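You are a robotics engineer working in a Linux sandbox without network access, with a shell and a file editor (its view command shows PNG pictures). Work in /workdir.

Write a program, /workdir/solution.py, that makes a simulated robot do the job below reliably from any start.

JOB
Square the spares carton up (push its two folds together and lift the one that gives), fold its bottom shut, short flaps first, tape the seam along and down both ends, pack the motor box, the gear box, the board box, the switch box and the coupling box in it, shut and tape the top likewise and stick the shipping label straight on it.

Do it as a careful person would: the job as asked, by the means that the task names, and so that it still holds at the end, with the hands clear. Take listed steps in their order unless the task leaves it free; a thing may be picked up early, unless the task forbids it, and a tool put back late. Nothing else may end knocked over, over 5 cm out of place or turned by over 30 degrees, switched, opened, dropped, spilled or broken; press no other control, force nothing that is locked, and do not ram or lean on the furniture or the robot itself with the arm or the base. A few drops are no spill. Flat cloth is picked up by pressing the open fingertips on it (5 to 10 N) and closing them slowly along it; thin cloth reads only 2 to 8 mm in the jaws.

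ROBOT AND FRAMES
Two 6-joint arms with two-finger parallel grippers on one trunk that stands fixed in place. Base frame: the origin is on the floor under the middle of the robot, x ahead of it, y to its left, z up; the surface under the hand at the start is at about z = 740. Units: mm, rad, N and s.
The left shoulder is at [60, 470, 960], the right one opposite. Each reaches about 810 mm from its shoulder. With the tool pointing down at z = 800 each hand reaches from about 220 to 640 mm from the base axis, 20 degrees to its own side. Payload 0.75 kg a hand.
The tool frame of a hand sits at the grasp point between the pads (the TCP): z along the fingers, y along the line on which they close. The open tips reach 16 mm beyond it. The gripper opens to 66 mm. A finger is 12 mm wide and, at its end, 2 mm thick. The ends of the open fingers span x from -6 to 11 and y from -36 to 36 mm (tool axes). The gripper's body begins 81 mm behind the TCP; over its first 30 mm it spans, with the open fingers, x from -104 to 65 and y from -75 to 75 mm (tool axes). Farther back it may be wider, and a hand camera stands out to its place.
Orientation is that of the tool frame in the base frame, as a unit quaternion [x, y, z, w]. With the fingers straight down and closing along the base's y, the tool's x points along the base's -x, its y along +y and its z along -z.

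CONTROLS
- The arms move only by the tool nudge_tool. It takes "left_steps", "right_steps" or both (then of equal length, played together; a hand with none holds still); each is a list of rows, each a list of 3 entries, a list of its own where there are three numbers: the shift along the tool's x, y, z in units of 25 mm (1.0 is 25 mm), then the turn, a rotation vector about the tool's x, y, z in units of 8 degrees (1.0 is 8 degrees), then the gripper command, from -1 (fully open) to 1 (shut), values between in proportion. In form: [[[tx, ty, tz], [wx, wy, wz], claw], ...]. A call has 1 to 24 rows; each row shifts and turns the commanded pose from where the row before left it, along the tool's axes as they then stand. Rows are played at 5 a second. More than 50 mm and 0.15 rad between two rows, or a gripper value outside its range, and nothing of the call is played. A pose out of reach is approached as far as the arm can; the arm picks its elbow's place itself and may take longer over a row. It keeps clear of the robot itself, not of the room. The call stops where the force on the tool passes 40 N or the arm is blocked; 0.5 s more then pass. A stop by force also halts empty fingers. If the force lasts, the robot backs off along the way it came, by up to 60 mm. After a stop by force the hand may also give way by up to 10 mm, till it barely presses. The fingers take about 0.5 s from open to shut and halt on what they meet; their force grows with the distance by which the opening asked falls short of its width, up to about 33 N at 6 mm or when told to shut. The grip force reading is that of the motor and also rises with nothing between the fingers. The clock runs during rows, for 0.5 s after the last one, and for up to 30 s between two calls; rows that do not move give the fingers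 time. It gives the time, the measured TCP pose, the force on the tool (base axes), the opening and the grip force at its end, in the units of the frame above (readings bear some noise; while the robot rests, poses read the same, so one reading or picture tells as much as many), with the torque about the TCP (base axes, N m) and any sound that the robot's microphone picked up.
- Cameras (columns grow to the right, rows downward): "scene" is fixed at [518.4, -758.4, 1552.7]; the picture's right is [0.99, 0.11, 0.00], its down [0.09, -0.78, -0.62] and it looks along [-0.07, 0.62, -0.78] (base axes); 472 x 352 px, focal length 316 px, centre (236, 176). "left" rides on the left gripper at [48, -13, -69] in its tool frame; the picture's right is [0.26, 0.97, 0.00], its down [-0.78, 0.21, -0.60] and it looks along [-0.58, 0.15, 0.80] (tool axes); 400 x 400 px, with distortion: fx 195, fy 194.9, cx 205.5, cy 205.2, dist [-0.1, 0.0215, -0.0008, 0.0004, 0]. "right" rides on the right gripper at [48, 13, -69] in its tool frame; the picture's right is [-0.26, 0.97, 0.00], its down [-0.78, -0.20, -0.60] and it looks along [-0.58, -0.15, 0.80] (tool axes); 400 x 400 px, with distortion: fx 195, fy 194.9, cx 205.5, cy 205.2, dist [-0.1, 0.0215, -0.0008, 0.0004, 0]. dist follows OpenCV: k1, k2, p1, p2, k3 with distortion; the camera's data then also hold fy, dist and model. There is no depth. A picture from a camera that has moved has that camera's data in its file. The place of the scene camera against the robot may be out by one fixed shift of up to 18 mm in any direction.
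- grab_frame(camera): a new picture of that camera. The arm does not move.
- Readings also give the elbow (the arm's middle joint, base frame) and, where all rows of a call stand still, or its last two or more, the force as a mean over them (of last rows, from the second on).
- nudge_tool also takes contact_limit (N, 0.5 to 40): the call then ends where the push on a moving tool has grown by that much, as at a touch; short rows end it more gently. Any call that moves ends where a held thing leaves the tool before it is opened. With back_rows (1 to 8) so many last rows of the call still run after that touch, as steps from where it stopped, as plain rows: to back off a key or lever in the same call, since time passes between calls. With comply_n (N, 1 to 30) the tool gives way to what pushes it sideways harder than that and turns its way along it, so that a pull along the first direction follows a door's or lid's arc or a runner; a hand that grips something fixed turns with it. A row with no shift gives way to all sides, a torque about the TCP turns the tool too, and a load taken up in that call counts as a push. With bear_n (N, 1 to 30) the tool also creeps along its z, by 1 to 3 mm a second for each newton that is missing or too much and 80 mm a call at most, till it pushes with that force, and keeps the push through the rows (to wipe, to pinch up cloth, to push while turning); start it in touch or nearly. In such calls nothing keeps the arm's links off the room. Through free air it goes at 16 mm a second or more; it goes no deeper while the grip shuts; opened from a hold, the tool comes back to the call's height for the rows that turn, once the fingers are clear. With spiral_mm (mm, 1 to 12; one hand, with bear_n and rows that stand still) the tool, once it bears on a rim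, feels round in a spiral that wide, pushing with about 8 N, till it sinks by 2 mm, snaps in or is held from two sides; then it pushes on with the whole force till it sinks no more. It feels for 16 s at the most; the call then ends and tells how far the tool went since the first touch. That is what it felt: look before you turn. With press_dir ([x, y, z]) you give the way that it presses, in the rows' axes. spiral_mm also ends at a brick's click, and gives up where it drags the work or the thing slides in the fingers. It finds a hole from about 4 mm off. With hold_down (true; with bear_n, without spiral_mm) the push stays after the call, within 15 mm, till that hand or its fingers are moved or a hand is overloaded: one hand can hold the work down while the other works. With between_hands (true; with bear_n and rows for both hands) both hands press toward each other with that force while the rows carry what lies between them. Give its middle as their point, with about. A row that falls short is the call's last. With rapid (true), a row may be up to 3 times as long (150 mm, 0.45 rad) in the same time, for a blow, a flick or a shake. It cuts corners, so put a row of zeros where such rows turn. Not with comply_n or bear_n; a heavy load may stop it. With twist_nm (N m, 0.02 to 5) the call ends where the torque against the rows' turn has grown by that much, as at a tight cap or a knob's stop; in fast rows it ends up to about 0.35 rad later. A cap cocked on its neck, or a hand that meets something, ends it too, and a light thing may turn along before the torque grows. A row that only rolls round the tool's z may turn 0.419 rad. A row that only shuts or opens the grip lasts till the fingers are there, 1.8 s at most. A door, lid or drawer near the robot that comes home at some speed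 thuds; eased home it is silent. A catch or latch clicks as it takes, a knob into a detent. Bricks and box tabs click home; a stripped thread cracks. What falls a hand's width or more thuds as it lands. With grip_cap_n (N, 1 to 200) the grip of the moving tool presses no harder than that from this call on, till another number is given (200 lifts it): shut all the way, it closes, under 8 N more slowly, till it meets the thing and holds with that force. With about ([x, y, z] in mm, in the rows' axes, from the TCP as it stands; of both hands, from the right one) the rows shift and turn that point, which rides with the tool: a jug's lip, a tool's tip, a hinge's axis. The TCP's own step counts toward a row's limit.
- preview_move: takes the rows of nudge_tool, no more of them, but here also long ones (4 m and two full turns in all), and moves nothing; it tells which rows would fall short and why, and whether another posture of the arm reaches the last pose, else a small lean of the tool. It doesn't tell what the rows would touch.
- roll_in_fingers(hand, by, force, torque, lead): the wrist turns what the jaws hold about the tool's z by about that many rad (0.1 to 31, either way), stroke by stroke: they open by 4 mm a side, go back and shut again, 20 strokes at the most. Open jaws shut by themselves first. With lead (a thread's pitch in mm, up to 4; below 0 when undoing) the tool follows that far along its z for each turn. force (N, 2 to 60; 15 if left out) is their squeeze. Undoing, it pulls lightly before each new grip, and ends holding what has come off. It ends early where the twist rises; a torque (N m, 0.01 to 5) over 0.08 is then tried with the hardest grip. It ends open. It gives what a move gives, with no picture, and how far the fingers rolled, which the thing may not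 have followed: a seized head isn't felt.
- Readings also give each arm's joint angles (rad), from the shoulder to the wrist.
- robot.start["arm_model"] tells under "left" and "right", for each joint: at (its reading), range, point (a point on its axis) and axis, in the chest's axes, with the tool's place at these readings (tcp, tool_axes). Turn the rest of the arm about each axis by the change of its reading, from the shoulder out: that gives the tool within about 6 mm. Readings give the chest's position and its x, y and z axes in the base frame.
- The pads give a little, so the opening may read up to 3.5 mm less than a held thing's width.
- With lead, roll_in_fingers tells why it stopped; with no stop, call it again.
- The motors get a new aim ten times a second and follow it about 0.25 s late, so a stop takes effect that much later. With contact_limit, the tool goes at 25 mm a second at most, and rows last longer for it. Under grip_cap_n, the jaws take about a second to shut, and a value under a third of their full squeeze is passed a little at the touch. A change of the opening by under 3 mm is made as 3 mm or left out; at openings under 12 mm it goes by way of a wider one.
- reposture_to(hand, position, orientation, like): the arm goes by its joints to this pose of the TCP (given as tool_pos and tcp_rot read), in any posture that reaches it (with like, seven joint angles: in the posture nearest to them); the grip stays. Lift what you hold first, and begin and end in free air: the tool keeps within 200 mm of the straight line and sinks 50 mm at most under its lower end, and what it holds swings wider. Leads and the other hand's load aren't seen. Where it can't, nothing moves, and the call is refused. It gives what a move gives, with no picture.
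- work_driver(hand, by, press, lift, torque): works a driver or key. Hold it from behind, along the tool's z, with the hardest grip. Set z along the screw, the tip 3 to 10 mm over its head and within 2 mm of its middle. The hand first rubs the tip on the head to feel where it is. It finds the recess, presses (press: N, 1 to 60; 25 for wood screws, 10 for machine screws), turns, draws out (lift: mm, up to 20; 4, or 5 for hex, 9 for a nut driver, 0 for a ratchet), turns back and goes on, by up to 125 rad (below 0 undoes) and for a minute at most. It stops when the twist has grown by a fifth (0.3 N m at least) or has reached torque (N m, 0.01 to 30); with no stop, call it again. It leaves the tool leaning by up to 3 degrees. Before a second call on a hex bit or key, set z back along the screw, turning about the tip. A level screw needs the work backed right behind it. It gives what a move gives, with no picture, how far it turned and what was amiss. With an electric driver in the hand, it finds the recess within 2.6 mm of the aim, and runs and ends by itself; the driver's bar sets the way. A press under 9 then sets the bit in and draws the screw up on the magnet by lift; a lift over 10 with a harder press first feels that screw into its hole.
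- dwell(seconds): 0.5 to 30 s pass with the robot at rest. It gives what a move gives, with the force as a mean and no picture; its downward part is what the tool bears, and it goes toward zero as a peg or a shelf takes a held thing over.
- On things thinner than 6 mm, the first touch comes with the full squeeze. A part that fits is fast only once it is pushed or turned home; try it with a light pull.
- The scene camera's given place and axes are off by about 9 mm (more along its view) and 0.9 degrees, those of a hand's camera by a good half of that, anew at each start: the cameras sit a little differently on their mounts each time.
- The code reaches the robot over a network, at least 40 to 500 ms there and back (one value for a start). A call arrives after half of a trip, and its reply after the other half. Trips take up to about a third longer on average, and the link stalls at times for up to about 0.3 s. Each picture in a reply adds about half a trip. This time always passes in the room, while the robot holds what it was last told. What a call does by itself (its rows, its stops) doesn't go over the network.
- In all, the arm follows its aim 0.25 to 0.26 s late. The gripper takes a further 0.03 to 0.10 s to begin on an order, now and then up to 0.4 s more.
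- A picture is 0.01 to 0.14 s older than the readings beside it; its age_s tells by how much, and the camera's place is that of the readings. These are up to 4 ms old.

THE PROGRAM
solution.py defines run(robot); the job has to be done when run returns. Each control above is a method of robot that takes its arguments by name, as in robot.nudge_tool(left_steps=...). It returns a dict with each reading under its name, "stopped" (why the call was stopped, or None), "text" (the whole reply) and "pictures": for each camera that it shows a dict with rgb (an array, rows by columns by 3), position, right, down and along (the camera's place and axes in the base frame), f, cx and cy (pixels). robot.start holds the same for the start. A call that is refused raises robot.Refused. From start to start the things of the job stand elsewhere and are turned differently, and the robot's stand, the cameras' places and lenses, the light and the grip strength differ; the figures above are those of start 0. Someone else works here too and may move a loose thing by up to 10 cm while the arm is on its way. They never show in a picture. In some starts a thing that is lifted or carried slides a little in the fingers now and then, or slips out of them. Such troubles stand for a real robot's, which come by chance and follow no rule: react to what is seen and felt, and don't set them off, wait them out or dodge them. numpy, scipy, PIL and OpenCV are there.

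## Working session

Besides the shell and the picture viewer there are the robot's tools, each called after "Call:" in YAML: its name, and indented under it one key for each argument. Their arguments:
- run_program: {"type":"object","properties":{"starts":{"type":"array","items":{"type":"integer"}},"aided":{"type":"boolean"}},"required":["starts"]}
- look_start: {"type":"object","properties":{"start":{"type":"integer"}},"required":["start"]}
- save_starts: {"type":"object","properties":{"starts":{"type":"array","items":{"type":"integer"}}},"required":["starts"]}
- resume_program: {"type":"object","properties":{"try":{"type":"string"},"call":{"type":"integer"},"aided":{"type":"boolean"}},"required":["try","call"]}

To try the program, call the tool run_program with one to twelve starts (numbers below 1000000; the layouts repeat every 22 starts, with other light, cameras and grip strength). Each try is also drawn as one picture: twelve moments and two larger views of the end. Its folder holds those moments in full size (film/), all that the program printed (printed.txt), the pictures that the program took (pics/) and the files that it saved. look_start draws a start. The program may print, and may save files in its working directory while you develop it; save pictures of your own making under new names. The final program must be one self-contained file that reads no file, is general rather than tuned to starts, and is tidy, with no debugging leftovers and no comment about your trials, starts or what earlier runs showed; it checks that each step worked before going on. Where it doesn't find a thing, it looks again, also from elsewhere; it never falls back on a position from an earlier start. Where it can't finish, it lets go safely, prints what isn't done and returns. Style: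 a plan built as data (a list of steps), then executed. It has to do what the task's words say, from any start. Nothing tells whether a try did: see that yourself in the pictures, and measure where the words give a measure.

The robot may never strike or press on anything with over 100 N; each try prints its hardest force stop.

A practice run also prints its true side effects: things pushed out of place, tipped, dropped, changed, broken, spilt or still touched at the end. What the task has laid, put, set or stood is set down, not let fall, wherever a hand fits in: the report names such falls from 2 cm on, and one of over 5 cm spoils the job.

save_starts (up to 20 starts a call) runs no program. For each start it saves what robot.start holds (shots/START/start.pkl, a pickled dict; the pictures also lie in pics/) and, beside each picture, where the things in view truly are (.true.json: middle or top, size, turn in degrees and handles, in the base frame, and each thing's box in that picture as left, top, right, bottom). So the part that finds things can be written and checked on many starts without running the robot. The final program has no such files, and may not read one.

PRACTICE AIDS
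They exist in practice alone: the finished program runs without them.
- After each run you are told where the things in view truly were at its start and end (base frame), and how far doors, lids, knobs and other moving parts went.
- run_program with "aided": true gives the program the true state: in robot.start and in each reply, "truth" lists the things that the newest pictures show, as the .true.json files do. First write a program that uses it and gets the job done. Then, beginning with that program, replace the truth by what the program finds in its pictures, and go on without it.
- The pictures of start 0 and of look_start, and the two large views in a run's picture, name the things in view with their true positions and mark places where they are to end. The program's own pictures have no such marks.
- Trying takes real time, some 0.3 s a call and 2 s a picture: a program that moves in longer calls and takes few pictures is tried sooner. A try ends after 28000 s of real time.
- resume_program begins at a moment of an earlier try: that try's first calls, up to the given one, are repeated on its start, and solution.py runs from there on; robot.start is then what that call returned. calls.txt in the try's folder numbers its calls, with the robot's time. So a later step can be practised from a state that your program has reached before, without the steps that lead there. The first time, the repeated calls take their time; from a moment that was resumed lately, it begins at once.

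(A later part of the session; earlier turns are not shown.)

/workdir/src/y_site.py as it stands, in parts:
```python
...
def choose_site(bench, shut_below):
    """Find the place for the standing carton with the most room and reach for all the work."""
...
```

Call:
run_program:
  starts: [0,1,2,3,4,5,6,7,8,9,10,11]
  aided: true

```text
start 0: the program ran to its end; ended at 654 s after 288 calls; force stops 0; side effects: none; picture: runs/102_start0/film.png
truly, at the start (base frame, mm): spares carton middle [420.0, -255.0, 742.0], turned -71.0 degrees; motor box middle [376.0, -40.0, 763.0], turned -94.0 degrees; spares carton inside top [378.0, -269.0, 828.0], turned -71.0 degrees; gear box middle [441.0, 102.0, 756.0], turned 21.0 degrees; board box middle [501.0, -26.0, 751.0], turned -78.0 degrees; switch box middle [379.0, 196.0, 753.0], turned 48.0 degrees; coupling box middle [593.0, -156.0, 755.0], turned 106.0 degrees; shipping label middle [557.0, 163.0, 815.0], turned -75.0 degrees; spares carton left bottom flap middle [323.0, -251.0, 749.0], turned to 0.0 degrees (shut 90.0, open 0.0); spares carton left wall middle [408.0, -221.0, 749.0], turned to 2.0 degrees (shut 90.0, open 0.0); spares carton front bottom flap middle [331.0, -286.0, 742.0], turned to 0.0 degrees (shut 90.0, open 0.0); spares carton left top flap middle [493.0, -192.0, 749.0], turned to 0.0 degrees (shut 90.0, open 0.0); spares carton front top flap middle [508.0, -223.0, 742.0], turned to 0.0 degrees (shut 90.0, open 0.0); spares carton back bottom flap middle [388.0, -446.0, 752.0], turned to 0.0 degrees (shut 90.0, open 0.0); spares carton back wall middle [476.0, -415.0, 752.0], turned to 178.0 degrees (shut 90.0, open 0.0); label feeder middle [582.0, 169.0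, 777.0], turned -75.0 degrees
truly, at the end (base frame, mm): spares carton middle [395.0, -248.0, 876.0], turned -44.0 degrees; spares carton inside top [455.0, -186.0, 921.0], turned -44.0 degrees; gear box middle [497.0, -899.0, 756.0], turned -45.0 degrees; switch box middle [642.0, -776.0, 753.0], turned -28.0 degrees; coupling box middle [493.0, -778.0, 755.0], turned 145.0 degrees; shipping label middle [557.0, 163.0, 815.0], turned -75.0 degrees; spares carton front bottom flap middle [424.0, -217.0, 927.0], turned to 90.1 degrees (shut 90.0, open 0.0); spares carton right bottom flap middle [514.0, -241.0, 923.0], turned to 90.0 degrees (shut 90.0, open 0.0); spares carton right wall middle [545.0, -272.0, 876.0], turned to 88.0 degrees (shut 90.0, open 0.0); spares carton back bottom flap middle [489.0, -158.0, 927.0], turned to 90.3 degrees (shut 90.0, open 0.0); spares carton left bottom flap middle [399.0, -134.0, 923.0], turned to 90.0 degrees (shut 90.0, open 0.0); spares carton front top flap middle [396.0, -247.0, 783.0], turned to 2.1 degrees (shut 90.0, open 0.0); spares carton right top flap middle [544.0, -272.0, 787.0], turned to -0.0 degrees (shut 90.0, open 0.0); spares carton left wall middle [369.0, -103.0, 876.0], turned to 88.0 degrees (shut 90.0, open 0.0); spares carton back wall middle [519.0, -127.0, 876.0], turned to 92.0 degrees (shut 90.0, open 0.0); red tape gun middle [519.0, -647.0, 769.0], turned 12.0 degrees
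truly, parts that move: spares carton left bottom flap turns from 90 (shut) to 0 (open) degrees: 0 at the start, -6.2 to 90 on the way, 90 at the end; spares carton left wall turns from 90 (shut) to 0 (open) degrees: 2 at the start, 2 to 128.4 on the way, 88 at the end; spares carton front bottom flap turns from 90 (shut) to 0 (open) degrees: 0 at the start, -1.3 to 90.3 on the way, 90.1 at the end; spares carton left top flap turns from 90 (shut) to 0 (open) degrees: 0 at the start, -0.8 to 0 on the way, -0.7 at the end; spares carton front top flap turns from 90 (shut) to 0 (open) degrees: 0 at the start, -4 to 2.6 on the way, 2.1 at the end; spares carton back bottom flap turns from 90 (shut) to 0 (open) degrees: 0 at the start, -2.2 to 90.3 on the way, 90.3 at the end; spares carton back wall turns from 90 (shut) to 0 (open) degrees: 178 at the start, 51.6 to 178 on the way, 92 at the end; spares carton back top flap turns from 90 (shut) to 0 (open) degrees: 0 at the start, -0.1 to 11.1 on the way, 7.3 at the end
trouble in "clear the boxes off the work place": the coupling box has been moved
trouble in "clear the boxes off the work place": the coupling box has been moved
trouble in "clear the boxes off the work place": the fingers did not get round the gear box
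trouble in "choose a site for packing": no room to stand the carton
not done: choose a site for packing; turn the carton over; pack the motor box; pack the gear box; pack the board box; pack the switch box; pack the coupling box

start 1: the program ran to its end; ended at 279 s after 146 calls; force stops 0; side effects: none; picture: runs/102_start1/film.png
truly, at the start (base frame, mm): motor box middle [375.0, 85.0, 763.0], turned -87.0 degrees; spares carton inside top [445.0, -125.0, 828.0], turned -90.0 degrees; gear box middle [424.0, 287.0, 756.0], turned 179.0 degrees; board box middle [484.0, 161.0, 751.0], turned 162.0 degrees; switch box middle [553.0, 245.0, 753.0], turned -156.0 degrees; coupling box middle [508.0, 78.0, 755.0], turned 30.0 degrees; shipping label middle [645.0, 175.0, 815.0], turned -90.0 degrees; spares carton left bottom flap middle [400.0, -90.0, 749.0], turned to 0.0 degrees (shut 90.0, open 0.0); spares carton front bottom flap middle [396.0, -125.0, 742.0], turned to 0.0 degrees (shut 90.0, open 0.0); spares carton left wall middle [490.0, -90.0, 749.0], turned to 2.0 degrees (shut 90.0, open 0.0); spares carton back bottom flap middle [396.0, -295.0, 752.0], turned to 0.0 degrees (shut 90.0, open 0.0); spares carton right bottom flap middle [400.0, -330.0, 745.0], turned to -0.0 degrees (shut 90.0, open 0.0); spares carton back wall middle [490.0, -295.0, 752.0], turned to 178.0 degrees (shut 90.0, open 0.0); spares carton left top flap middle [580.0, -90.0, 749.0], turned to 0.0 degrees (shut 90.0, open 0.0); spares carton front top flap middle [584.0, -125.0, 742.0], turned to 0.0 degrees (shut 90.0, open 0.0); spares carton right wall middle [490.0, -330.0, 745.0], turned to 2.0 degrees (shut 90.0, open 0.0)
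truly, at the end (base frame, mm): spares carton middle [490.0, -125.0, 742.0], turned -90.0 degrees; motor box middle [366.0, -693.0, 763.0], turned -36.0 degrees; spares carton inside top [445.0, -125.0, 828.0], turned -90.0 degrees; gear box middle [380.0, 63.0, 765.0], turned -118.0 degrees; board box middle [488.0, -681.0, 751.0], turned 154.0 degrees; switch box middle [553.0, 245.0, 753.0], turned -156.0 degrees; coupling box middle [366.0, -800.0, 755.0], turned 43.0 degrees; shipping label middle [645.0, 175.0, 815.0], turned -90.0 degrees; red tape gun middle [524.0, -546.0, 769.0], turned 10.0 degrees
truly, parts that move: spares carton left bottom flap turns from 90 (shut) to 0 (open) degrees: 0 at the start, 0 to 0 on the way, 0 at the end; spares carton front bottom flap turns from 90 (shut) to 0 (open) degrees: 0 at the start, 0 to 0 on the way, 0 at the end; spares carton left wall turns from 90 (shut) to 0 (open) degrees: 2 at the start, 2 to 2 on the way, 2 at the end; spares carton back bottom flap turns from 90 (shut) to 0 (open) degrees: 0 at the start, 0 to 0 on the way, 0 at the end; spares carton right bottom flap turns from 90 (shut) to 0 (open) degrees: -0 at the start, -0 to -0 on the way, -0 at the end; spares carton back wall turns from 90 (shut) to 0 (open) degrees: 178 at the start, 178 to 178 on the way, 178 at the end; spares carton left top flap turns from 90 (shut) to 0 (open) degrees: 0 at the start, 0 to 0 on the way, 0 at the end; spares carton front top flap turns from 90 (shut) to 0 (open) degrees: 0 at the start, 0 to 0 on the way, 0 at the end
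trouble in "clear the boxes off the work place": the board box was not where it had been
trouble in "clear the boxes off the work place": the fingers did not get round the gear box
trouble in "clear the boxes off the work place": the gear box was not where it had been
trouble in "clear the boxes off the work place": the gear box was not where it had been
not done: clear the boxes off the work place; choose a site for the open tube; square the carton and stand it up; fold the bottom shut; take the tape gun; tape

start 2: the program ran to its end; ended at 957 s after 524 calls; force stops 1, the hardest at 40 N; side effects: sc carton front top is still touched; picture: runs/102_start2/film.png
truly, at the start (base frame, mm): spares carton middle [418.0, -255.0, 742.0], turned -84.0 degrees; motor box middle [485.0, -36.0, 763.0], turned -76.0 degrees; spares carton inside top [374.0, -259.0, 828.0], turned -84.0 degrees; gear box middle [635.0, -163.0, 756.0], turned -6.0 degrees; board box middle [395.0, 72.0, 751.0], turned 154.0 degrees; switch box middle [413.0, 210.0, 753.0], turned -140.0 degrees; coupling box middle [579.0, -52.0, 755.0], turned -180.0 degrees; shipping label middle [656.0, 139.0, 815.0], turned -99.0 degrees; spares carton back wall middle [435.0, -424.0, 752.0], turned to 178.0 degrees (shut 90.0, open 0.0); spares carton back bottom flap middle [342.0, -433.0, 752.0], turned to 0.0 degrees (shut 90.0, open 0.0); spares carton right wall middle [438.0, -459.0, 745.0], turned to 2.0 degrees (shut 90.0, open 0.0); spares carton back top flap middle [528.0, -415.0, 752.0], turned to 0.0 degrees (shut 90.0, open 0.0); spares carton right bottom flap middle [349.0, -468.0, 745.0], turned to -0.0 degrees (shut 90.0, open 0.0); spares carton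 right top flap middle [528.0, -450.0, 745.0], turned to -0.0 degrees (shut 90.0, open 0.0); spares carton front bottom flap middle [325.0, -264.0, 742.0], turned to 0.0 degrees (shut 90.0, open 0.0); spares carton left wall middle [415.0, -220.0, 749.0], turned to 2.0 degrees (shut 90.0, open 0.0)
truly, at the end (base frame, mm): spares carton middle [461.0, 486.0, 1048.0], turned -30.0 degrees; gear box middle [388.0, 437.0, 927.0], turned -22.0 degrees; switch box middle [438.0, 435.0, 883.0], turned 150.0 degrees; shipping label middle [656.0, 139.0, 815.0], turned -99.0 degrees; spares carton left top flap middle [334.0, 467.0, 1036.0], turned to 89.7 degrees (shut 90.0, open 0.0); spares carton front top flap middle [422.0, 435.0, 1033.0], turned to 90.0 degrees (shut 90.0, open 0.0); spares carton left wall middle [315.0, 528.0, 1040.0], turned to 92.1 degrees (shut 90.0, open 0.0); spares carton back top flap middle [365.0, 424.0, 967.0], turned to 89.8 degrees (shut 90.0, open 0.0); spares carton left bottom flap middle [359.0, 550.0, 1000.0], turned to 89.7 degrees (shut 90.0, open 0.0); spares carton front bottom flap middle [449.0, 525.0, 995.0], turned to 89.8 degrees (shut 90.0, open 0.0); spares carton back wall middle [353.0, 462.0, 914.0], turned to 87.9 degrees (shut 90.0, open 0.0); spares carton back bottom flap middle [392.0, 514.0, 929.0], turned to 89.7 degrees (shut 90.0, open 0.0); spares carton right wall middle [499.0, 421.0, 921.0], turned to 92.1 degrees (shut 90.0, open 0.0); red tape gun middle [524.0, -635.0, 769.0], turned 13.0 degrees
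truly, parts that move: spares carton back wall turns from 90 (shut) to 0 (open) degrees: 178 at the start, 50 to 178 on the way, 87.9 at the end; spares carton back bottom flap turns from 90 (shut) to 0 (open) degrees: 0 at the start, -2 to 90.3 on the way, 89.7 at the end; spares carton right wall turns from 90 (shut) to 0 (open) degrees: 2 at the start, 2 to 130 on the way, 92.1 at the end; spares carton back top flap turns from 90 (shut) to 0 (open) degrees: 0 at the start, -1.1 to 90.3 on the way, 89.8 at the end; spares carton right bottom flap turns from 90 (shut) to 0 (open) degrees: -0 at the start, -0.6 to 114.5 on the way, 89.7 at the end; spares carton right top flap turns from 90 (shut) to 0 (open) degrees: -0 at the start, -0.4 to 98.5 on the way, 89.7 at the end; spares carton front bottom flap turns from 90 (shut) to 0 (open) degrees: 0 at the start, -1.1 to 90.3 on the way, 89.8 at the end; spares carton left wall turns from 90 (shut) to 0 (open) degrees: 2 at the start, 2 to 93.5 on the way, 92.1 at the end
trouble in "clear the boxes off the work place": the motor box has been moved
trouble in "lay the label on": the carton does not show where or as it should be
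trouble in "lay the label on": the carton does not show where or as it should be
trouble in "lay the label on": the carton does not show where or as it should be
not done: lay the label on; press the label down

start 3: the program ran to its end; ended at 969 s after 449 calls; force stops 1, the hardest at 40 N; side effects: none; picture: runs/102_start3/film.png
truly, at the start (base frame, mm): motor box middle [378.0, -41.0, 763.0], turned -119.0 degrees; spares carton inside top [414.0, -255.0, 828.0], turned -96.0 degrees; gear box middle [375.0, 94.0, 756.0], turned 6.0 degrees; board box middle [620.0, -61.0, 751.0], turned -107.0 degrees; switch box middle [518.0, 181.0, 753.0], turned 150.0 degrees; coupling box middle [470.0, 93.0, 755.0], turned -40.0 degrees; shipping label middle [636.0, 68.0, 815.0], turned -91.0 degrees; spares carton left bottom flap middle [373.0, -215.0, 749.0], turned to 0.0 degrees (shut 90.0, open 0.0); spares carton front bottom flap middle [365.0, -250.0, 742.0], turned to 0.0 degrees (shut 90.0, open 0.0); spares carton left wall middle [462.0, -225.0, 749.0], turned to 2.0 degrees (shut 90.0, open 0.0); spares carton back bottom flap middle [348.0, -419.0, 752.0], turned to 0.0 degrees (shut 90.0, open 0.0); spares carton left top flap middle [552.0, -234.0, 749.0], turned to 0.0 degrees (shut 90.0, open 0.0); spares carton back wall middle [441.0, -429.0, 752.0], turned to 178.0 degrees (shut 90.0, open 0.0); spares carton front top flap middle [552.0, -269.0, 742.0], turned to 0.0 degrees (shut 90.0, open 0.0); spares carton right bottom flap middle [348.0, -454.0, 745.0], turned to -0.0 degrees (shut 90.0, open 0.0); spares carton right wall middle [437.0, -464.0, 745.0], turned to 2.0 degrees (shut 90.0, open 0.0)
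truly, at the end (base frame, mm): spares carton middle [521.0, -139.0, 792.0], turned -56.0 degrees; gear box middle [425.0, -148.0, 809.0], turned -55.0 degrees; switch box middle [481.0, -227.0, 782.0], turned 35.0 degrees; coupling box middle [480.0, -226.0, 810.0], turned 126.0 degrees; shipping label middle [636.0, 68.0, 815.0], turned -91.0 degrees; red tape gun middle [471.0, -648.0, 769.0], turned 11.0 degrees
truly, parts that move: spares carton left bottom flap turns from 90 (shut) to 0 (open) degrees: 0 at the start, -8.6 to 96.8 on the way, 89.7 at the end; spares carton front bottom flap turns from 90 (shut) to 0 (open) degrees: 0 at the start, -5 to 90.3 on the way, 90 at the end; spares carton left wall turns from 90 (shut) to 0 (open) degrees: 2 at the start, 2 to 130.3 on the way, 88.3 at the end; spares carton back bottom flap turns from 90 (shut) to 0 (open) degrees: 0 at the start, -3.8 to 90.3 on the way, 90 at the end; spares carton left top flap turns from 90 (shut) to 0 (open) degrees: 0 at the start, -1.1 to 1.9 on the way, 1.4 at the end; spares carton back wall turns from 90 (shut) to 0 (open) degrees: 178 at the start, 49.7 to 178 on the way, 91.7 at the end; spares carton front top flap turns from 90 (shut) to 0 (open) degrees: 0 at the start, -1.9 to 4.7 on the way, 0.4 at the end; spares carton right bottom flap turns from 90 (shut) to 0 (open) degrees: -0 at the start, -0.8 to 113.7 on the way, 89.7 at the end
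trouble in "clear the boxes off the work place": the fingers did not get round the gear box
trouble in "clear the boxes off the work place": the fingers did not get round the gear box
trouble in "clear the boxes off the work place": the fingers did not close on the coupling box
trouble in "clear the boxes off the work place": the coupling box has been moved
trouble in "square the carton and stand it up": stopped in row 15 (right hand): the arm was blocked; the commanded pose is now the measured one
trouble in "fold the top shut": stopped in row 4 (right hand): the force on the tool passed its limit at 40 N (the readings are from after the stop); 
not done: fold the top shut; take the tape gun; tape the top; put the tape gun back; lay the label on; press the label down

start 4: the program ran to its end; ended at 365 s after 202 calls; force stops 0; side effects: none; picture: runs/102_start4/film.png
truly, at the start (base frame, mm): motor box middle [366.0, 66.0, 763.0], turned -66.0 degrees; spares carton inside top [379.0, -215.0, 828.0], turned -82.0 degrees; gear box middle [658.0, -119.0, 756.0], turned -44.0 degrees; board box middle [392.0, 218.0, 751.0], turned -75.0 degrees; switch box middle [505.0, 132.0, 753.0], turned 95.0 degrees; coupling box middle [521.0, -26.0, 755.0], turned -32.0 degrees; shipping label middle [674.0, 164.0, 815.0], turned -112.0 degrees; spares carton back bottom flap middle [353.0, -390.0, 752.0], turned to 0.0 degrees (shut 90.0, open 0.0); spares carton front bottom flap middle [330.0, -222.0, 742.0], turned to 0.0 degrees (shut 90.0, open 0.0); spares carton left bottom flap middle [329.0, -186.0, 749.0], turned to 0.0 degrees (shut 90.0, open 0.0); spares carton back wall middle [446.0, -378.0, 752.0], turned to 178.0 degrees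 (shut 90.0, open 0.0); spares carton left wall middle [418.0, -174.0, 749.0], turned to 2.0 degrees (shut 90.0, open 0.0); spares carton back top flap middle [539.0, -365.0, 752.0], turned to 0.0 degrees (shut 90.0, open 0.0); spares carton front top flap middle [516.0, -197.0, 742.0], turned to 0.0 degrees (shut 90.0, open 0.0); spares carton left top flap middle [508.0, -162.0, 749.0], turned to 0.0 degrees (shut 90.0, open 0.0)
truly, at the end (base frame, mm): spares carton middle [346.0, -138.0, 876.0], turned -37.0 degrees; motor box middle [376.0, -746.0, 763.0], turned -41.0 degrees; spares carton inside top [398.0, -69.0, 921.0], turned -37.0 degrees; gear box middle [517.0, -743.0, 756.0], turned -31.0 degrees; board box middle [619.0, -727.0, 751.0], turned 155.0 degrees; switch box middle [472.0, -833.0, 753.0], turned -41.0 degrees; coupling box middle [377.0, -867.0, 755.0], turned -51.0 degrees; shipping label middle [674.0, 164.0, 815.0], turned -112.0 degrees; spares carton right bottom flap middle [527.0, -200.0, 966.0], turned to 0.7 degrees (shut 90.0, open 0.0); spares carton front bottom flap middle [346.0, -138.0, 970.0], turned to -0.3 degrees (shut 90.0, open 0.0); spares carton right wall middle [528.0, -200.0, 876.0], turned to 44.0 degrees (shut 90.0, open 0.0); spares carton back bottom flap middle [517.0, -114.0, 970.0], turned to 0.4 degrees (shut 90.0, open 0.0); spares carton left bottom flap middle [336.0, -52.0, 966.0], turned to 0.2 degrees (shut 90.0, open 0.0); red tape gun middle [524.0, -596.0, 769.0], turned 10.0 degrees; spares carton back wall middle [517.0, -114.0, 876.0], turned to 136.0 degrees (shut 90.0, open 0.0); spares carton right top flap middle [527.0, -200.0, 787.0], turned to 1.0 degrees (shut 90.0, open 0.0)
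truly, parts that move: spares carton back bottom flap turns from 90 (shut) to 0 (open) degrees: 0 at the start, -1.8 to 0.9 on the way, 0.4 at the end; spares carton front bottom flap turns from 90 (shut) to 0 (open) degrees: 0 at the start, -0.3 to 0.8 on the way, -0.3 at the end; spares carton left bottom flap turns from 90 (shut) to 0 (open) degrees: 0 at the start, -0.1 to 1.2 on the way, 0.2 at the end; spares carton back wall turns from 90 (shut) to 0 (open) degrees: 178 at the start, 87.9 to 178 on the way, 136 at the end; spares carton left wall turns from 90 (shut) to 0 (open) degrees: 2 at the start, 2 to 92.1 on the way, 44 at the end; spares carton back top flap turns from 90 (shut) to 0 (open) degrees: 0 at the start, -0.4 to 0.1 on the way, -0.4 at the end; spares carton front top flap turns from 90 (shut) to 0 (open) degrees: 0 at the start, 0 to 0.3 on the way, 0.2 at the end; spares carton left top flap turns from 90 (shut) to 0 (open) degrees: 0 at the start, -1.4 to 0.2 on the way, -1.4 at the end
trouble in "square the carton and stand it up": stopped in row 15 (right hand): the arm was blocked; the commanded pose is now the measured one
trouble in "square the carton and stand it up": the carton does not show where or as it should be
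trouble in "fold the bottom shut": out of the right arm's reach
not done: fold the bottom shut; take the tape gun; tape the bottom; put the tape gun back; choose a site for packing; turn the carton over; pack the motor box;

start 5: the program ran to its end; ended at 803 s after 427 calls; force stops 1, the hardest at 40 N; side effects: none; picture: runs/102_start5/film.png
truly, at the start (base frame, mm): spares carton middle [447.0, -242.0, 742.0], turned -106.0 degrees; motor box middle [378.0, 45.0, 763.0], turned 163.0 degrees; spares carton inside top [404.0, -229.0, 828.0], turned -106.0 degrees; gear box middle [393.0, 169.0, 756.0], turned 165.0 degrees; board box middle [503.0, 129.0, 751.0], turned -76.0 degrees; switch box middle [461.0, -63.0, 753.0], turned 88.0 degrees; coupling box middle [549.0, -55.0, 755.0], turned -88.0 degrees; shipping label middle [633.0, 84.0, 815.0], turned -108.0 degrees; spares carton back bottom flap middle [310.0, -379.0, 752.0], turned to 0.0 degrees (shut 90.0, open 0.0); spares carton front bottom flap middle [357.0, -216.0, 742.0], turned to 0.0 degrees (shut 90.0, open 0.0); spares carton back wall middle [400.0, -405.0, 752.0], turned to 178.0 degrees (shut 90.0, open 0.0); spares carton left bottom flap middle [370.0, -183.0, 749.0], turned to 0.0 degrees (shut 90.0, open 0.0); spares carton left wall middle [457.0, -208.0, 749.0], turned to 2.0 degrees (shut 90.0, open 0.0); spares carton back top flap middle [490.0, -431.0, 752.0], turned to 0.0 degrees (shut 90.0, open 0.0); spares carton front top flap middle [537.0, -268.0, 742.0], turned to 0.0 degrees (shut 90.0, open 0.0); spares carton left top flap middle [543.0, -233.0, 749.0], turned to 0.0 degrees (shut 90.0, open 0.0)
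truly, at the end (base frame, mm): spares carton middle [534.0, -155.0, 792.0], turned -59.0 degrees; motor box middle [434.0, -158.0, 770.0], turned 123.0 degrees; gear box middle [439.0, -161.0, 809.0], turned 122.0 degrees; board box middle [493.0, -239.0, 758.0], turned 121.0 degrees; switch box middle [486.0, -236.0, 782.0], turned 123.0 degrees; coupling box middle [488.0, -239.0, 810.0], turned -57.0 degrees; shipping label middle [633.0, 84.0, 815.0], turned -108.0 degrees; spares carton back top flap middle [391.0, -247.0, 886.0], turned to 4.1 degrees (shut 90.0, open 0.0); spares carton right top flap middle [524.0, -305.0, 882.0], turned to 1.4 degrees (shut 90.0, open 0.0); spares carton back wall middle [388.0, -249.0, 792.0], turned to 91.5 degrees (shut 90.0, open 0.0); spares carton right wall middle [524.0, -306.0, 792.0], turned to 88.5 degrees (shut 90.0, open 0.0); spares carton front top flap middle [534.0, -155.0, 886.0], turned to -0.1 degrees (shut 90.0, open 0.0); spares carton left top flap middle [397.0, -97.0, 882.0], turned to -0.9 degrees (shut 90.0, open 0.0); red tape gun middle [468.0, -641.0, 769.0], turned 13.0 degrees; spares carton right bottom flap middle [501.0, -270.0, 745.0], turned to 89.7 degrees (shut 90.0, open 0.0); spares carton back bottom flap middle [425.0, -226.0, 742.0], turned to 90.0 degrees (shut 90.0, open 0.0)
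truly, parts that move: spares carton back bottom flap turns from 90 (shut) to 0 (open) degrees: 0 at the start, -3 to 90.3 on the way, 90 at the end; spares carton front bottom flap turns from 90 (shut) to 0 (open) degrees: 0 at the start, -1.7 to 90.3 on the way, 90 at the end; spares carton back wall turns from 90 (shut) to 0 (open) degrees: 178 at the start, 51.1 to 178 on the way, 91.5 at the end; spares carton left bottom flap turns from 90 (shut) to 0 (open) degrees: 0 at the start, -8.7 to 90.8 on the way, 89.7 at the end; spares carton left wall turns from 90 (shut) to 0 (open) degrees: 2 at the start, 2 to 128.9 on the way, 88.5 at the end; spares carton back top flap turns from 90 (shut) to 0 (open) degrees: 0 at the start, -0.9 to 13.3 on the way, 4.1 at the end; spares carton front top flap turns from 90 (shut) to 0 (open) degrees: 0 at the start, -0.6 to 1.9 on the way, -0.1 at the end; spares carton left top flap turns from 90 (shut) to 0 (open) degrees: 0 at the start, -1.3 to 0 on the way, -0.9 at the end
trouble in "pack the board box": the board box was not where it had been
trouble in "pack the board box": the board box was not where it had been
trouble in "fold the top shut": stopped in row 15 (right hand): the force on the tool passed its limit at 40 N (the readings are from after the stop);
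not done: fold the top shut; take the tape gun; tape the top; put the tape gun back; lay the label on; press the label down

start 6: the program ran to its end; ended at 243 s after 131 calls; force stops 0; side effects: none; picture: runs/102_start6/film.png
truly, at the start (base frame, mm): spares carton middle [366.0, -274.0, 742.0], turned -68.0 degrees; motor box middle [464.0, 137.0, 763.0], turned 17.0 degrees; spares carton inside top [325.0, -291.0, 828.0], turned -68.0 degrees; gear box middle [361.0, 128.0, 756.0], turned 3.0 degrees; board box middle [460.0, -44.0, 751.0], turned 165.0 degrees; switch box middle [473.0, 48.0, 753.0], turned 29.0 degrees; coupling box middle [667.0, -140.0, 755.0], turned -179.0 degrees; shipping label middle [585.0, 58.0, 815.0], turned -76.0 degrees; spares carton left top flap middle [437.0, -207.0, 749.0], turned to 0.0 degrees (shut 90.0, open 0.0); label feeder middle [610.0, 64.0, 777.0], turned -76.0 degrees; spares carton left wall middle [353.0, -241.0, 749.0], turned to 2.0 degrees (shut 90.0, open 0.0); spares carton back wall middle [430.0, -431.0, 752.0], turned to 178.0 degrees (shut 90.0, open 0.0); spares carton front top flap middle [453.0, -239.0, 742.0], turned to 0.0 degrees (shut 90.0, open 0.0); spares carton back top flap middle [517.0, -396.0, 752.0], turned to 0.0 degrees (shut 90.0, open 0.0); spares carton front bottom flap middle [279.0, -309.0, 742.0], turned to 0.0 degrees (shut 90.0, open 0.0); spares carton left bottom flap middle [270.0, -275.0, 749.0], turned to 0.0 degrees (shut 90.0, open 0.0)
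truly, at the end (base frame, mm): spares carton middle [366.0, -274.0, 742.0], turned -68.0 degrees; motor box middle [464.0, 137.0, 763.0], turned 17.0 degrees; spares carton inside top [325.0, -291.0, 828.0], turned -68.0 degrees; switch box middle [423.0, -823.0, 753.0], turned 47.0 degrees; coupling box middle [485.0, -885.0, 755.0], turned 135.0 degrees; shipping label middle [585.0, 58.0, 815.0], turned -76.0 degrees; spares carton back bottom flap middle [343.0, -466.0, 752.0], turned to 0.0 degrees (shut 90.0, open 0.0); spares carton back wall middle [430.0, -431.0, 752.0], turned to 178.0 degrees (shut 90.0, open 0.0); spares carton back top flap middle [517.0, -396.0, 752.0], turned to 0.0 degrees (shut 90.0, open 0.0); spares carton front bottom flap middle [279.0, -309.0, 742.0], turned to 0.0 degrees (shut 90.0, open 0.0); spares carton left bottom flap middle [270.0, -275.0, 749.0], turned to 0.0 degrees (shut 90.0, open 0.0); spares carton left wall middle [353.0, -241.0, 749.0], turned to 2.0 degrees (shut 90.0, open 0.0); spares carton front top flap middle [453.0, -239.0, 742.0], turned to 0.0 degrees (shut 90.0, open 0.0); spares carton left top flap middle [437.0, -207.0, 749.0], turned to 0.0 degrees (shut 90.0, open 0.0); red tape gun middle [474.0, -696.0, 769.0], turned 10.0 degrees
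truly, parts that move: spares carton left top flap turns from 90 (shut) to 0 (open) degrees: 0 at the start, 0 to 0 on the way, 0 at the end; spares carton left wall turns from 90 (shut) to 0 (open) degrees: 2 at the start, 2 to 2 on the way, 2 at the end; spares carton back wall turns from 90 (shut) to 0 (open) degrees: 178 at the start, 178 to 178 on the way, 178 at the end; spares carton front top flap turns from 90 (shut) to 0 (open) degrees: 0 at the start, 0 to 0 on the way, 0 at the end; spares carton back top flap turns from 90 (shut) to 0 (open) degrees: 0 at the start, 0 to 0 on the way, 0 at the end; spares carton front bottom flap turns from 90 (shut) to 0 (open) degrees: 0 at the start, 0 to 0 on the way, 0 at the end; spares carton left bottom flap turns from 90 (shut) to 0 (open) degrees: 0 at the start, 0 to 0 on the way, 0 at the end; spares carton back bottom flap turns from 90 (shut) to 0 (open) degrees: 0 at the start, 0 to 0 on the way, 0 at the end
trouble in "clear the boxes off the work place": the fingers did not get round the gear box
trouble in "clear the boxes off the work place": the fingers did not get round the gear box
trouble in "clear the boxes off the work place": the motor box was not where it had been
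trouble in "clear the boxes off the work place": the motor box was not where it had been
trouble in "clear the boxes off the work place": the motor box was not where it had been
not done: clear the boxes off the work place; choose a site for the open tube; square the carton and stand it up; fold the bottom shut; take the tape gun; tape

start 7: the program ran to its end; ended at 865 s after 377 calls; force stops 0; side effects: none; picture: runs/102_start7/film.png
truly, at the start (base frame, mm): spares carton middle [500.0, -209.0, 742.0], turned -68.0 degrees; motor box middle [347.0, 7.0, 763.0], turned -180.0 degrees; spares carton inside top [459.0, -225.0, 828.0], turned -68.0 degrees; gear box middle [379.0, 179.0, 756.0], turned 7.0 degrees; board box middle [525.0, 13.0, 751.0], turned 158.0 degrees; switch box middle [571.0, 102.0, 753.0], turned 21.0 degrees; coupling box middle [536.0, 269.0, 755.0], turned -164.0 degrees; shipping label middle [686.0, 143.0, 815.0], turned -87.0 degrees; spares carton left bottom flap middle [404.0, -209.0, 749.0], turned to 0.0 degrees (shut 90.0, open 0.0); spares carton front bottom flap middle [413.0, -244.0, 742.0], turned to 0.0 degrees (shut 90.0, open 0.0); spares carton left wall middle [487.0, -176.0, 749.0], turned to 2.0 degrees (shut 90.0, open 0.0); spares carton left top flap middle [571.0, -143.0, 749.0], turned to 0.0 degrees (shut 90.0, open 0.0); spares carton front top flap middle [587.0, -174.0, 742.0], turned to 0.0 degrees (shut 90.0, open 0.0); spares carton back bottom flap middle [476.0, -402.0, 752.0], turned to 0.0 degrees (shut 90.0, open 0.0); spares carton back wall middle [563.0, -367.0, 752.0], turned to 178.0 degrees (shut 90.0, open 0.0); spares carton back top flap middle [650.0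, -332.0, 752.0], turned to 0.0 degrees (shut 90.0, open 0.0)
truly, at the end (base frame, mm): spares carton middle [402.0, -235.0, 876.0], turned -44.0 degrees; motor box middle [364.0, -750.0, 763.0], turned 137.0 degrees; spares carton inside top [462.0, -173.0, 921.0], turned -44.0 degrees; gear box middle [364.0, -871.0, 756.0], turned 127.0 degrees; board box middle [484.0, -734.0, 751.0], turned -32.0 degrees; switch box middle [452.0, -824.0, 753.0], turned 138.0 degrees; coupling box middle [585.0, -747.0, 755.0], turned 152.0 degrees; shipping label middle [686.0, 143.0, 815.0], turned -87.0 degrees; spares carton front bottom flap middle [432.0, -204.0, 927.0], turned to 90.1 degrees (shut 90.0, open 0.0); spares carton right bottom flap middle [522.0, -228.0, 923.0], turned to 90.0 degrees (shut 90.0, open 0.0); spares carton right wall middle [552.0, -259.0, 876.0], turned to 88.0 degrees (shut 90.0, open 0.0); spares carton back bottom flap middle [496.0, -145.0, 927.0], turned to 90.3 degrees (shut 90.0, open 0.0); spares carton left bottom flap middle [406.0, -121.0, 923.0], turned to 90.0 degrees (shut 90.0, open 0.0); spares carton front top flap middle [403.0, -235.0, 783.0], turned to 1.6 degrees (shut 90.0, open 0.0); spares carton right top flap middle [552.0, -260.0, 787.0], turned to -0.0 degrees (shut 90.0, open 0.0); red tape gun middle [527.0, -595.0, 769.0], turned 13.0 degrees
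truly, parts that move: spares carton left bottom flap turns from 90 (shut) to 0 (open) degrees: 0 at the start, -8.5 to 102.1 on the way, 90 at the end; spares carton front bottom flap turns from 90 (shut) to 0 (open) degrees: 0 at the start, -1.6 to 90.3 on the way, 90.1 at the end; spares carton left wall turns from 90 (shut) to 0 (open) degrees: 2 at the start, 2 to 129.3 on the way, 88 at the end; spares carton left top flap turns from 90 (shut) to 0 (open) degrees: 0 at the start, -1 to 0.4 on the way, -0.8 at the end; spares carton front top flap turns from 90 (shut) to 0 (open) degrees: 0 at the start, -2.5 to 3 on the way, 1.6 at the end; spares carton back bottom flap turns from 90 (shut) to 0 (open) degrees: 0 at the start, -2.8 to 90.3 on the way, 90.3 at the end; spares carton back wall turns from 90 (shut) to 0 (open) degrees: 178 at the start, 89 to 178 on the way, 92 at the end; spares carton back top flap turns from 90 (shut) to 0 (open) degrees: 0 at the start, -0.2 to 2.6 on the way, 2.3 at the end
trouble in "square the carton and stand it up": stopped in row 18 (right hand): the arm was blocked; the commanded pose is now the measured one
trouble in "square the carton and stand it up": stopped in row 9 (right hand): the arm was blocked; the commanded pose is now the measured one
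trouble in "square the carton and stand it up": stopped in row 18 (right hand): the arm was blocked; the commanded pose is now the measured one
trouble in "choose a site for packing": no room to stand the carton
not done: choose a site for packing; turn the carton over; pack the motor box; pack the gear box; pack the board box; pack the switch box; pack the coupling box

start 8: the program ran to its end; ended at 392 s after 197 calls; force stops 0; side effects: none; picture: runs/102_start8/film.png
truly, at the start (base frame, mm): spares carton middle [490.0, -175.0, 742.0], turned -90.0 degrees; motor box middle [395.0, 42.0, 763.0], turned -91.0 degrees; spares carton inside top [445.0, -175.0, 828.0], turned -90.0 degrees; gear box middle [403.0, 156.0, 756.0], turned 93.0 degrees; board box middle [524.0, 37.0, 751.0], turned -29.0 degrees; switch box middle [547.0, 206.0, 753.0], turned -90.0 degrees; coupling box middle [425.0, 240.0, 755.0], turned 100.0 degrees; shipping label middle [645.0, 125.0, 815.0], turned -90.0 degrees; spares carton front bottom flap middle [396.0, -175.0, 742.0], turned to 0.0 degrees (shut 90.0, open 0.0); spares carton left bottom flap middle [400.0, -140.0, 749.0], turned to 0.0 degrees (shut 90.0, open 0.0); spares carton back bottom flap middle [396.0, -345.0, 752.0], turned to 0.0 degrees (shut 90.0, open 0.0); spares carton left wall middle [490.0, -140.0, 749.0], turned to 2.0 degrees (shut 90.0, open 0.0); spares carton back wall middle [490.0, -345.0, 752.0], turned to 178.0 degrees (shut 90.0, open 0.0); spares carton left top flap middle [580.0, -140.0, 749.0], turned to 0.0 degrees (shut 90.0, open 0.0); spares carton front top flap middle [584.0, -175.0, 742.0], turned to 0.0 degrees (shut 90.0, open 0.0); spares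 carton back top flap middle [584.0, -345.0, 752.0], turned to 0.0 degrees (shut 90.0, open 0.0)
truly, at the end (base frame, mm): spares carton middle [345.0, -142.0, 876.0], turned -38.0 degrees; motor box middle [370.0, -750.0, 763.0], turned -42.0 degrees; spares carton inside top [398.0, -74.0, 921.0], turned -38.0 degrees; gear box middle [490.0, -734.0, 756.0], turned -31.0 degrees; board box middle [373.0, -871.0, 751.0], turned 128.0 degrees; switch box middle [594.0, -728.0, 753.0], turned 154.0 degrees; coupling box middle [461.0, -825.0, 755.0], turned 139.0 degrees; shipping label middle [645.0, 125.0, 815.0], turned -90.0 degrees; spares carton right bottom flap middle [525.0, -208.0, 966.0], turned to -0.0 degrees (shut 90.0, open 0.0); spares carton front bottom flap middle [344.0, -142.0, 970.0], turned to -0.2 degrees (shut 90.0, open 0.0); spares carton right wall middle [525.0, -208.0, 876.0], turned to 43.4 degrees (shut 90.0, open 0.0); spares carton back bottom flap middle [516.0, -123.0, 970.0], turned to -0.8 degrees (shut 90.0, open 0.0); spares carton left bottom flap middle [336.0, -57.0, 966.0], turned to 0.7 degrees (shut 90.0, open 0.0); red tape gun middle [524.0, -596.0, 769.0], turned 10.0 degrees; spares carton back wall middle [516.0, -123.0, 876.0], turned to 136.6 degrees (shut 90.0, open 0.0); spares carton right top flap middle [525.0, -208.0, 787.0], turned to -0.0 degrees (shut 90.0, open 0.0)
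truly, parts that move: spares carton front bottom flap turns from 90 (shut) to 0 (open) degrees: 0 at the start, -0.2 to 0 on the way, -0.2 at the end; spares carton left bottom flap turns from 90 (shut) to 0 (open) degrees: 0 at the start, 0 to 3.6 on the way, 0.7 at the end; spares carton back bottom flap turns from 90 (shut) to 0 (open) degrees: 0 at the start, -2 to 0 on the way, -0.8 at the end; spares carton left wall turns from 90 (shut) to 0 (open) degrees: 2 at the start, 2 to 91.3 on the way, 43.4 at the end; spares carton back wall turns from 90 (shut) to 0 (open) degrees: 178 at the start, 88.7 to 178 on the way, 136.6 at the end; spares carton left top flap turns from 90 (shut) to 0 (open) degrees: 0 at the start, -1.4 to 0 on the way, -1.4 at the end; spares carton front top flap turns from 90 (shut) to 0 (open) degrees: 0 at the start, 0 to 1.2 on the way, 1.2 at the end; spares carton back top flap turns from 90 (shut) to 0 (open) degrees: 0 at the start, -0.1 to 0 on the way, -0.1 at the end
trouble in "fold the bottom shut": out of the left arm's reach
not done: fold the bottom shut; take the tape gun; tape the bottom; put the tape gun back; choose a site for packing; turn the carton over; pack the motor box;

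start 9: the program ran to its end; ended at 412 s after 197 calls; force stops 0; side effects: none; picture: runs/102_start9/film.png
truly, at the start (base frame, mm): motor box middle [369.0, 158.0, 763.0], turned -108.0 degrees; spares carton inside top [411.0, -116.0, 828.0], turned -100.0 degrees; gear box middle [421.0, 263.0, 756.0], turned -109.0 degrees; board box middle [497.0, 68.0, 751.0], turned 72.0 degrees; switch box middle [581.0, 239.0, 753.0], turned -16.0 degrees; coupling box middle [586.0, 47.0, 755.0], turned -153.0 degrees; shipping label middle [704.0, 174.0, 815.0], turned -102.0 degrees; spares carton left bottom flap middle [372.0, -73.0, 749.0], turned to 0.0 degrees (shut 90.0, open 0.0); spares carton front bottom flap middle [362.0, -107.0, 742.0], turned to 0.0 degrees (shut 90.0, open 0.0); spares carton back bottom flap middle [332.0, -274.0, 752.0], turned to 0.0 degrees (shut 90.0, open 0.0); spares carton left wall middle [461.0, -89.0, 749.0], turned to 2.0 degrees (shut 90.0, open 0.0); spares carton right bottom flap middle [330.0, -310.0, 745.0], turned to -0.0 degrees (shut 90.0, open 0.0); spares carton back wall middle [425.0, -291.0, 752.0], turned to 178.0 degrees (shut 90.0, open 0.0); spares carton left top flap middle [550.0, -105.0, 749.0], turned to 0.0 degrees (shut 90.0, open 0.0); spares carton right wall middle [419.0, -326.0, 745.0], turned to 2.0 degrees (shut 90.0, open 0.0); spares carton front top flap middle [547.0, -140.0, 742.0], turned to 0.0 degrees (shut 90.0, open 0.0)
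truly, at the end (base frame, mm): spares carton middle [349.0, -121.0, 876.0], turned -35.0 degrees; motor box middle [371.0, -764.0, 763.0], turned -134.0 degrees; gear box middle [491.0, -759.0, 756.0], turned 145.0 degrees; board box middle [372.0, -638.0, 751.0], turned 60.0 degrees; switch box middle [594.0, -758.0, 753.0], turned -28.0 degrees; coupling box middle [461.0, -672.0, 755.0], turned 153.0 degrees; shipping label middle [704.0, 174.0, 815.0], turned -102.0 degrees; red tape gun middle [524.0, -496.0, 769.0], turned 10.0 degrees
truly, parts that move: spares carton left bottom flap turns from 90 (shut) to 0 (open) degrees: 0 at the start, 0 to 1.3 on the way, 1.3 at the end; spares carton front bottom flap turns from 90 (shut) to 0 (open) degrees: 0 at the start, -0.4 to 0.3 on the way, -0.4 at the end; spares carton back bottom flap turns from 90 (shut) to 0 (open) degrees: 0 at the start, -1.7 to 1.6 on the way, 0.6 at the end; spares carton left wall turns from 90 (shut) to 0 (open) degrees: 2 at the start, 2 to 90 on the way, 89.8 at the end; spares carton right bottom flap turns from 90 (shut) to 0 (open) degrees: -0 at the start, -0.1 to -0 on the way, -0.1 at the end; spares carton back wall turns from 90 (shut) to 0 (open) degrees: 178 at the start, 89.9 to 178 on the way, 139.5 at the end; spares carton left top flap turns from 90 (shut) to 0 (open) degrees: 0 at the start, 0 to 0 on the way, 0 at the end; spares carton right wall turns from 90 (shut) to 0 (open) degrees: 2 at the start, 2 to 90.1 on the way, 40.5 at the end
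trouble in "clear the boxes off the work place": the fingers did not get round the board box
trouble in "clear the boxes off the work place": the board box has been moved
trouble in "fold the bottom shut": out of the left arm's reach
not done: fold the bottom shut; take the tape gun; tape the bottom; put the tape gun back; choose a site for packing; turn the carton over; pack the motor box;

start 10: the program ran to its end; ended at 1208 s after 548 calls; force stops 1, the hardest at 41 N; side effects: sc carton front top is still touched; picture: runs/102_start10/film.png
truly, at the start (base frame, mm): motor box middle [339.0, -98.0, 763.0], turned -179.0 degrees; spares carton inside top [396.0, -348.0, 828.0], turned -88.0 degrees; gear box middle [313.0, 3.0, 756.0], turned -173.0 degrees; board box middle [432.0, 84.0, 751.0], turned -177.0 degrees; switch box middle [493.0, -148.0, 753.0], turned 160.0 degrees; coupling box middle [488.0, -22.0, 755.0], turned 150.0 degrees; shipping label middle [652.0, -105.0, 815.0], turned -96.0 degrees; spares carton back wall middle [447.0, -516.0, 752.0], turned to 178.0 degrees (shut 90.0, open 0.0); spares carton back bottom flap middle [353.0, -519.0, 752.0], turned to 0.0 degrees (shut 90.0, open 0.0); spares carton left wall middle [439.0, -311.0, 749.0], turned to 2.0 degrees (shut 90.0, open 0.0); spares carton front bottom flap middle [347.0, -350.0, 742.0], turned to 0.0 degrees (shut 90.0, open 0.0); spares carton left bottom flap middle [350.0, -314.0, 749.0], turned to 0.0 degrees (shut 90.0, open 0.0); spares carton back top flap middle [541.0, -513.0, 752.0], turned to 0.0 degrees (shut 90.0, open 0.0); spares carton front top flap middle [535.0, -343.0, 742.0], turned to 0.0 degrees (shut 90.0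, open 0.0); spares carton left top flap middle [529.0, -308.0, 749.0], turned to 0.0 degrees (shut 90.0, open 0.0); leaflet middle [767.0, -541.0, 873.0], turned -91.0 degrees
truly, at the end (base frame, mm): spares carton middle [463.0, 480.0, 1032.0], turned -37.0 degrees; motor box middle [352.0, 498.0, 932.0], turned 147.0 degrees; shipping label middle [652.0, -105.0, 815.0], turned -96.0 degrees; spares carton left top flap middle [335.0, 470.0, 1042.0], turned to 89.7 degrees (shut 90.0, open 0.0); spares carton front top flap middle [418.0, 432.0, 1022.0], turned to 89.9 degrees (shut 90.0, open 0.0); spares carton left wall middle [322.0, 532.0, 1052.0], turned to 92.0 degrees (shut 90.0, open 0.0); spares carton back top flap middle [350.0, 429.0, 967.0], turned to 89.6 degrees (shut 90.0, open 0.0); spares carton back wall middle [332.0, 471.0, 918.0], turned to 88.0 degrees (shut 90.0, open 0.0); spares carton back bottom flap middle [377.0, 519.0, 928.0], turned to 89.6 degrees (shut 90.0, open 0.0)
truly, parts that move: spares carton back wall turns from 90 (shut) to 0 (open) degrees: 178 at the start, 50.9 to 178 on the way, 88 at the end; spares carton back bottom flap turns from 90 (shut) to 0 (open) degrees: 0 at the start, -1.9 to 90.3 on the way, 89.6 at the end; spares carton left wall turns from 90 (shut) to 0 (open) degrees: 2 at the start, 2 to 129.1 on the way, 92 at the end; spares carton front bottom flap turns from 90 (shut) to 0 (open) degrees: 0 at the start, -0.7 to 90.3 on the way, 89.8 at the end; spares carton left bottom flap turns from 90 (shut) to 0 (open) degrees: 0 at the start, -6.7 to 103.7 on the way, 89.8 at the end; spares carton back top flap turns from 90 (shut) to 0 (open) degrees: 0 at the start, -1.7 to 90.3 on the way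, 89.6 at the end; spares carton front top flap turns from 90 (shut) to 0 (open) degrees: 0 at the start, -0.6 to 90.3 on the way, 89.9 at the end; spares carton left top flap turns from 90 (shut) to 0 (open) degrees: 0 at the start, -1.3 to 90.2 on the way, 89.7 at the end
trouble in "square the carton and stand it up": the carton does not show where or as it should be
trouble in "square the carton and stand it up": the carton does not show where or as it should be
trouble in "lay the label on": the carton does not show where or as it should be
trouble in "lay the label on": the carton does not show where or as it should be
trouble in "lay the label on": the carton does not show where or as it should be
not done: lay the label on; press the label down

start 11: the program ran to its end; ended at 412 s after 221 calls; force stops 2, the hardest at 40 N; side effects: sc carton left bottom is still touched; sc carton back bottom is still touched; sc carton does not stay where it was left; picture: runs/102_start11/film.png
truly, at the start (base frame, mm): spares carton middle [445.0, -220.0, 742.0], turned -108.0 degrees; motor box middle [314.0, 25.0, 763.0], turned -97.0 degrees; spares carton inside top [403.0, -206.0, 828.0], turned -108.0 degrees; gear box middle [526.0, 237.0, 756.0], turned -41.0 degrees; board box middle [392.0, 4.0, 751.0], turned 88.0 degrees; switch box middle [401.0, 190.0, 753.0], turned 117.0 degrees; shipping label middle [632.0, 85.0, 815.0], turned -98.0 degrees; spares carton left bottom flap middle [370.0, -159.0, 749.0], turned to 0.0 degrees (shut 90.0, open 0.0); spares carton front bottom flap middle [356.0, -191.0, 742.0], turned to 0.0 degrees (shut 90.0, open 0.0); spares carton left wall middle [456.0, -186.0, 749.0], turned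 to 2.0 degrees (shut 90.0, open 0.0); spares carton back bottom flap middle [305.0, -353.0, 752.0], turned to 0.0 degrees (shut 90.0, open 0.0); spares carton back wall middle [394.0, -382.0, 752.0], turned to 178.0 degrees (shut 90.0, open 0.0); spares carton left top flap middle [542.0, -213.0, 749.0], turned to 0.0 degrees (shut 90.0, open 0.0); spares carton front top flap middle [535.0, -248.0, 742.0], turned to 0.0 degrees (shut 90.0, open 0.0); spares carton back top flap middle [484.0, -410.0, 752.0], turned to 0.0 degrees (shut 90.0, open 0.0); label feeder middle [658.0, 81.0, 777.0], turned -98.0 degrees
truly, at the end (base frame, mm): spares carton middle [354.0, -102.0, 901.0], turned -24.0 degrees; motor box middle [320.0, -794.0, 763.0], turned 129.0 degrees; gear box middle [548.0, -776.0, 756.0], turned 58.0 degrees; board box middle [426.0, -777.0, 751.0], turned -41.0 degrees; switch box middle [427.0, -880.0, 753.0], turned 132.0 degrees; coupling box middle [321.0, -917.0, 755.0], turned -149.0 degrees; shipping label middle [632.0, 85.0, 815.0], turned -98.0 degrees; spares carton back bottom flap middle [479.0, -42.0, 1049.0], turned to -8.1 degrees (shut 90.0, open 0.0); spares carton left bottom flap middle [322.0, -58.0, 1059.0], turned to 3.1 degrees (shut 90.0, open 0.0); spares carton back wall middle [463.0, 12.0, 974.0], turned to 95.8 degrees (shut 90.0, open 0.0); spares carton left wall middle [308.0, -1.0, 991.0], turned to 84.2 degrees (shut 90.0, open 0.0); spares carton left top flap middle [296.0, 55.0, 921.0], turned to 0.9 degrees (shut 90.0, open 0.0); spares carton back top flap middle [449.0, 70.0, 901.0], turned to 1.5 degrees (shut 90.0, open 0.0); spares carton right bottom flap middle [489.0, -115.0, 955.0], turned to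 60.3 degrees (shut 90.0, open 0.0); spares carton front bottom flap middle [360.0, -168.0, 967.0], turned to -16.0 degrees (shut 90.0, open 0.0); spares carton front top flap middle [340.0, -44.0, 828.0], turned to -1.3 degrees (shut 90.0, open 0.0)
truly, parts that move: spares carton left bottom flap turns from 90 (shut) to 0 (open) degrees: 0 at the start, -16 to 67.4 on the way, 3.1 at the end; spares carton front bottom flap turns from 90 (shut) to 0 (open) degrees: 0 at the start, -34.7 to 0.6 on the way, -16 at the end; spares carton left wall turns from 90 (shut) to 0 (open) degrees: 2 at the start, 2 to 128.9 on the way, 84.2 at the end; spares carton back bottom flap turns from 90 (shut) to 0 (open) degrees: 0 at the start, -18.3 to 11.4 on the way, -8.1 at the end; spares carton back wall turns from 90 (shut) to 0 (open) degrees: 178 at the start, 51.1 to 178 on the way, 95.8 at the end; spares carton left top flap turns from 90 (shut) to 0 (open) degrees: 0 at the start, -0.4 to 2 on the way, 0.9 at the end; spares carton front top flap turns from 90 (shut) to 0 (open) degrees: 0 at the start, -1.3 to 11.9 on the way, -1.3 at the end; spares carton back top flap turns from 90 (shut) to 0 (open) degrees: 0 at the start, -8.5 to 1.5 on the way, 1.5 at the end
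trouble in "clear the boxes off the work place": stopped in row 1 (right hand): the held thing left the tool; the commanded pose is now the measured o
trouble in "fold the bottom shut": stopped in row 4 (right hand): the force on the tool passed its limit at 40 N (the readings are from after the stop
the left hand could not back off: stopped in row 7 (left hand): the force on the tool passed its limit at 40 N (the readings are from after the stop);
not done: fold the bottom shut; take the tape gun; tape the bottom; put the tape gun back; choose a site for packing; turn the carton over; pack the motor box;
```

```bash
cd /workdir
for s in 0 1 3 6 9; do echo "--- $s"; grep -B4 -E "did not get round|did not close on" runs/102_start$s/log.txt | grep -E "take_box|PRINT" | cut -c1-150; done; grep -h "has been moved\|not where" runs/102_start*/log.txt | wc -l
```

```text
--- 0
#100 t223 take_box:1535 | r lag(4,12,32) r3 g64.1 F(0,0,0) est(6,8,-10) rd25
PRINT trouble in "clear the boxes off the work place": the fingers did not get round the gear box
--- 1
#125 t232 take_box:1535 | r lag(4,4,22) r2 g64.3 F(0,0,0) est(2,4,-10) rd21
PRINT trouble in "clear the boxes off the work place": the fingers did not get round the gear box
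--- 3
#61 t111 take_box:1535 | r lag(8,6,22) r3 g66.1 F(0,0,0) est(-1,0,-7) rd17
PRINT trouble in "clear the boxes off the work place": the fingers did not get round the gear box
#66 t125 take_box:1535 | r lag(10,3,22) r2 g66.1 F(0,0,0) est(0,3,-8) rd20
PRINT trouble in "clear the boxes off the work place": the fingers did not get round the gear box
#112 t231 take_box:1535 | r lag(-4,1,1) r0 g63.8 F(0,0,0) est(1,0,-1) rd4
#113 t232 grip:1153 take_box:1538 | r lag(-3,1,0) r1 g0.0 F(0,0,0) est(0,-1,0) rd4
PRINT trouble in "clear the boxes off the work place": the fingers did not close on the coupling box
--- 6
#77 t137 take_box:1535 | r lag(3,5,17) r1 g66.0 F(0,0,0) est(2,4,-6) rd23
PRINT trouble in "clear the boxes off the work place": the fingers did not get round the gear box
#82 t151 take_box:1535 | r lag(9,6,24) r2 g66.0 F(0,0,0) est(1,4,-8) rd22
PRINT trouble in "clear the boxes off the work place": the fingers did not get round the gear box
--- 9
#46 t81 take_box:1535 | r lag(1,5,12) r1 g65.9 F(0,0,0) est(2,1,-4) rd17
PRINT trouble in "clear the boxes off the work place": the fingers did not get round the board box
13
```

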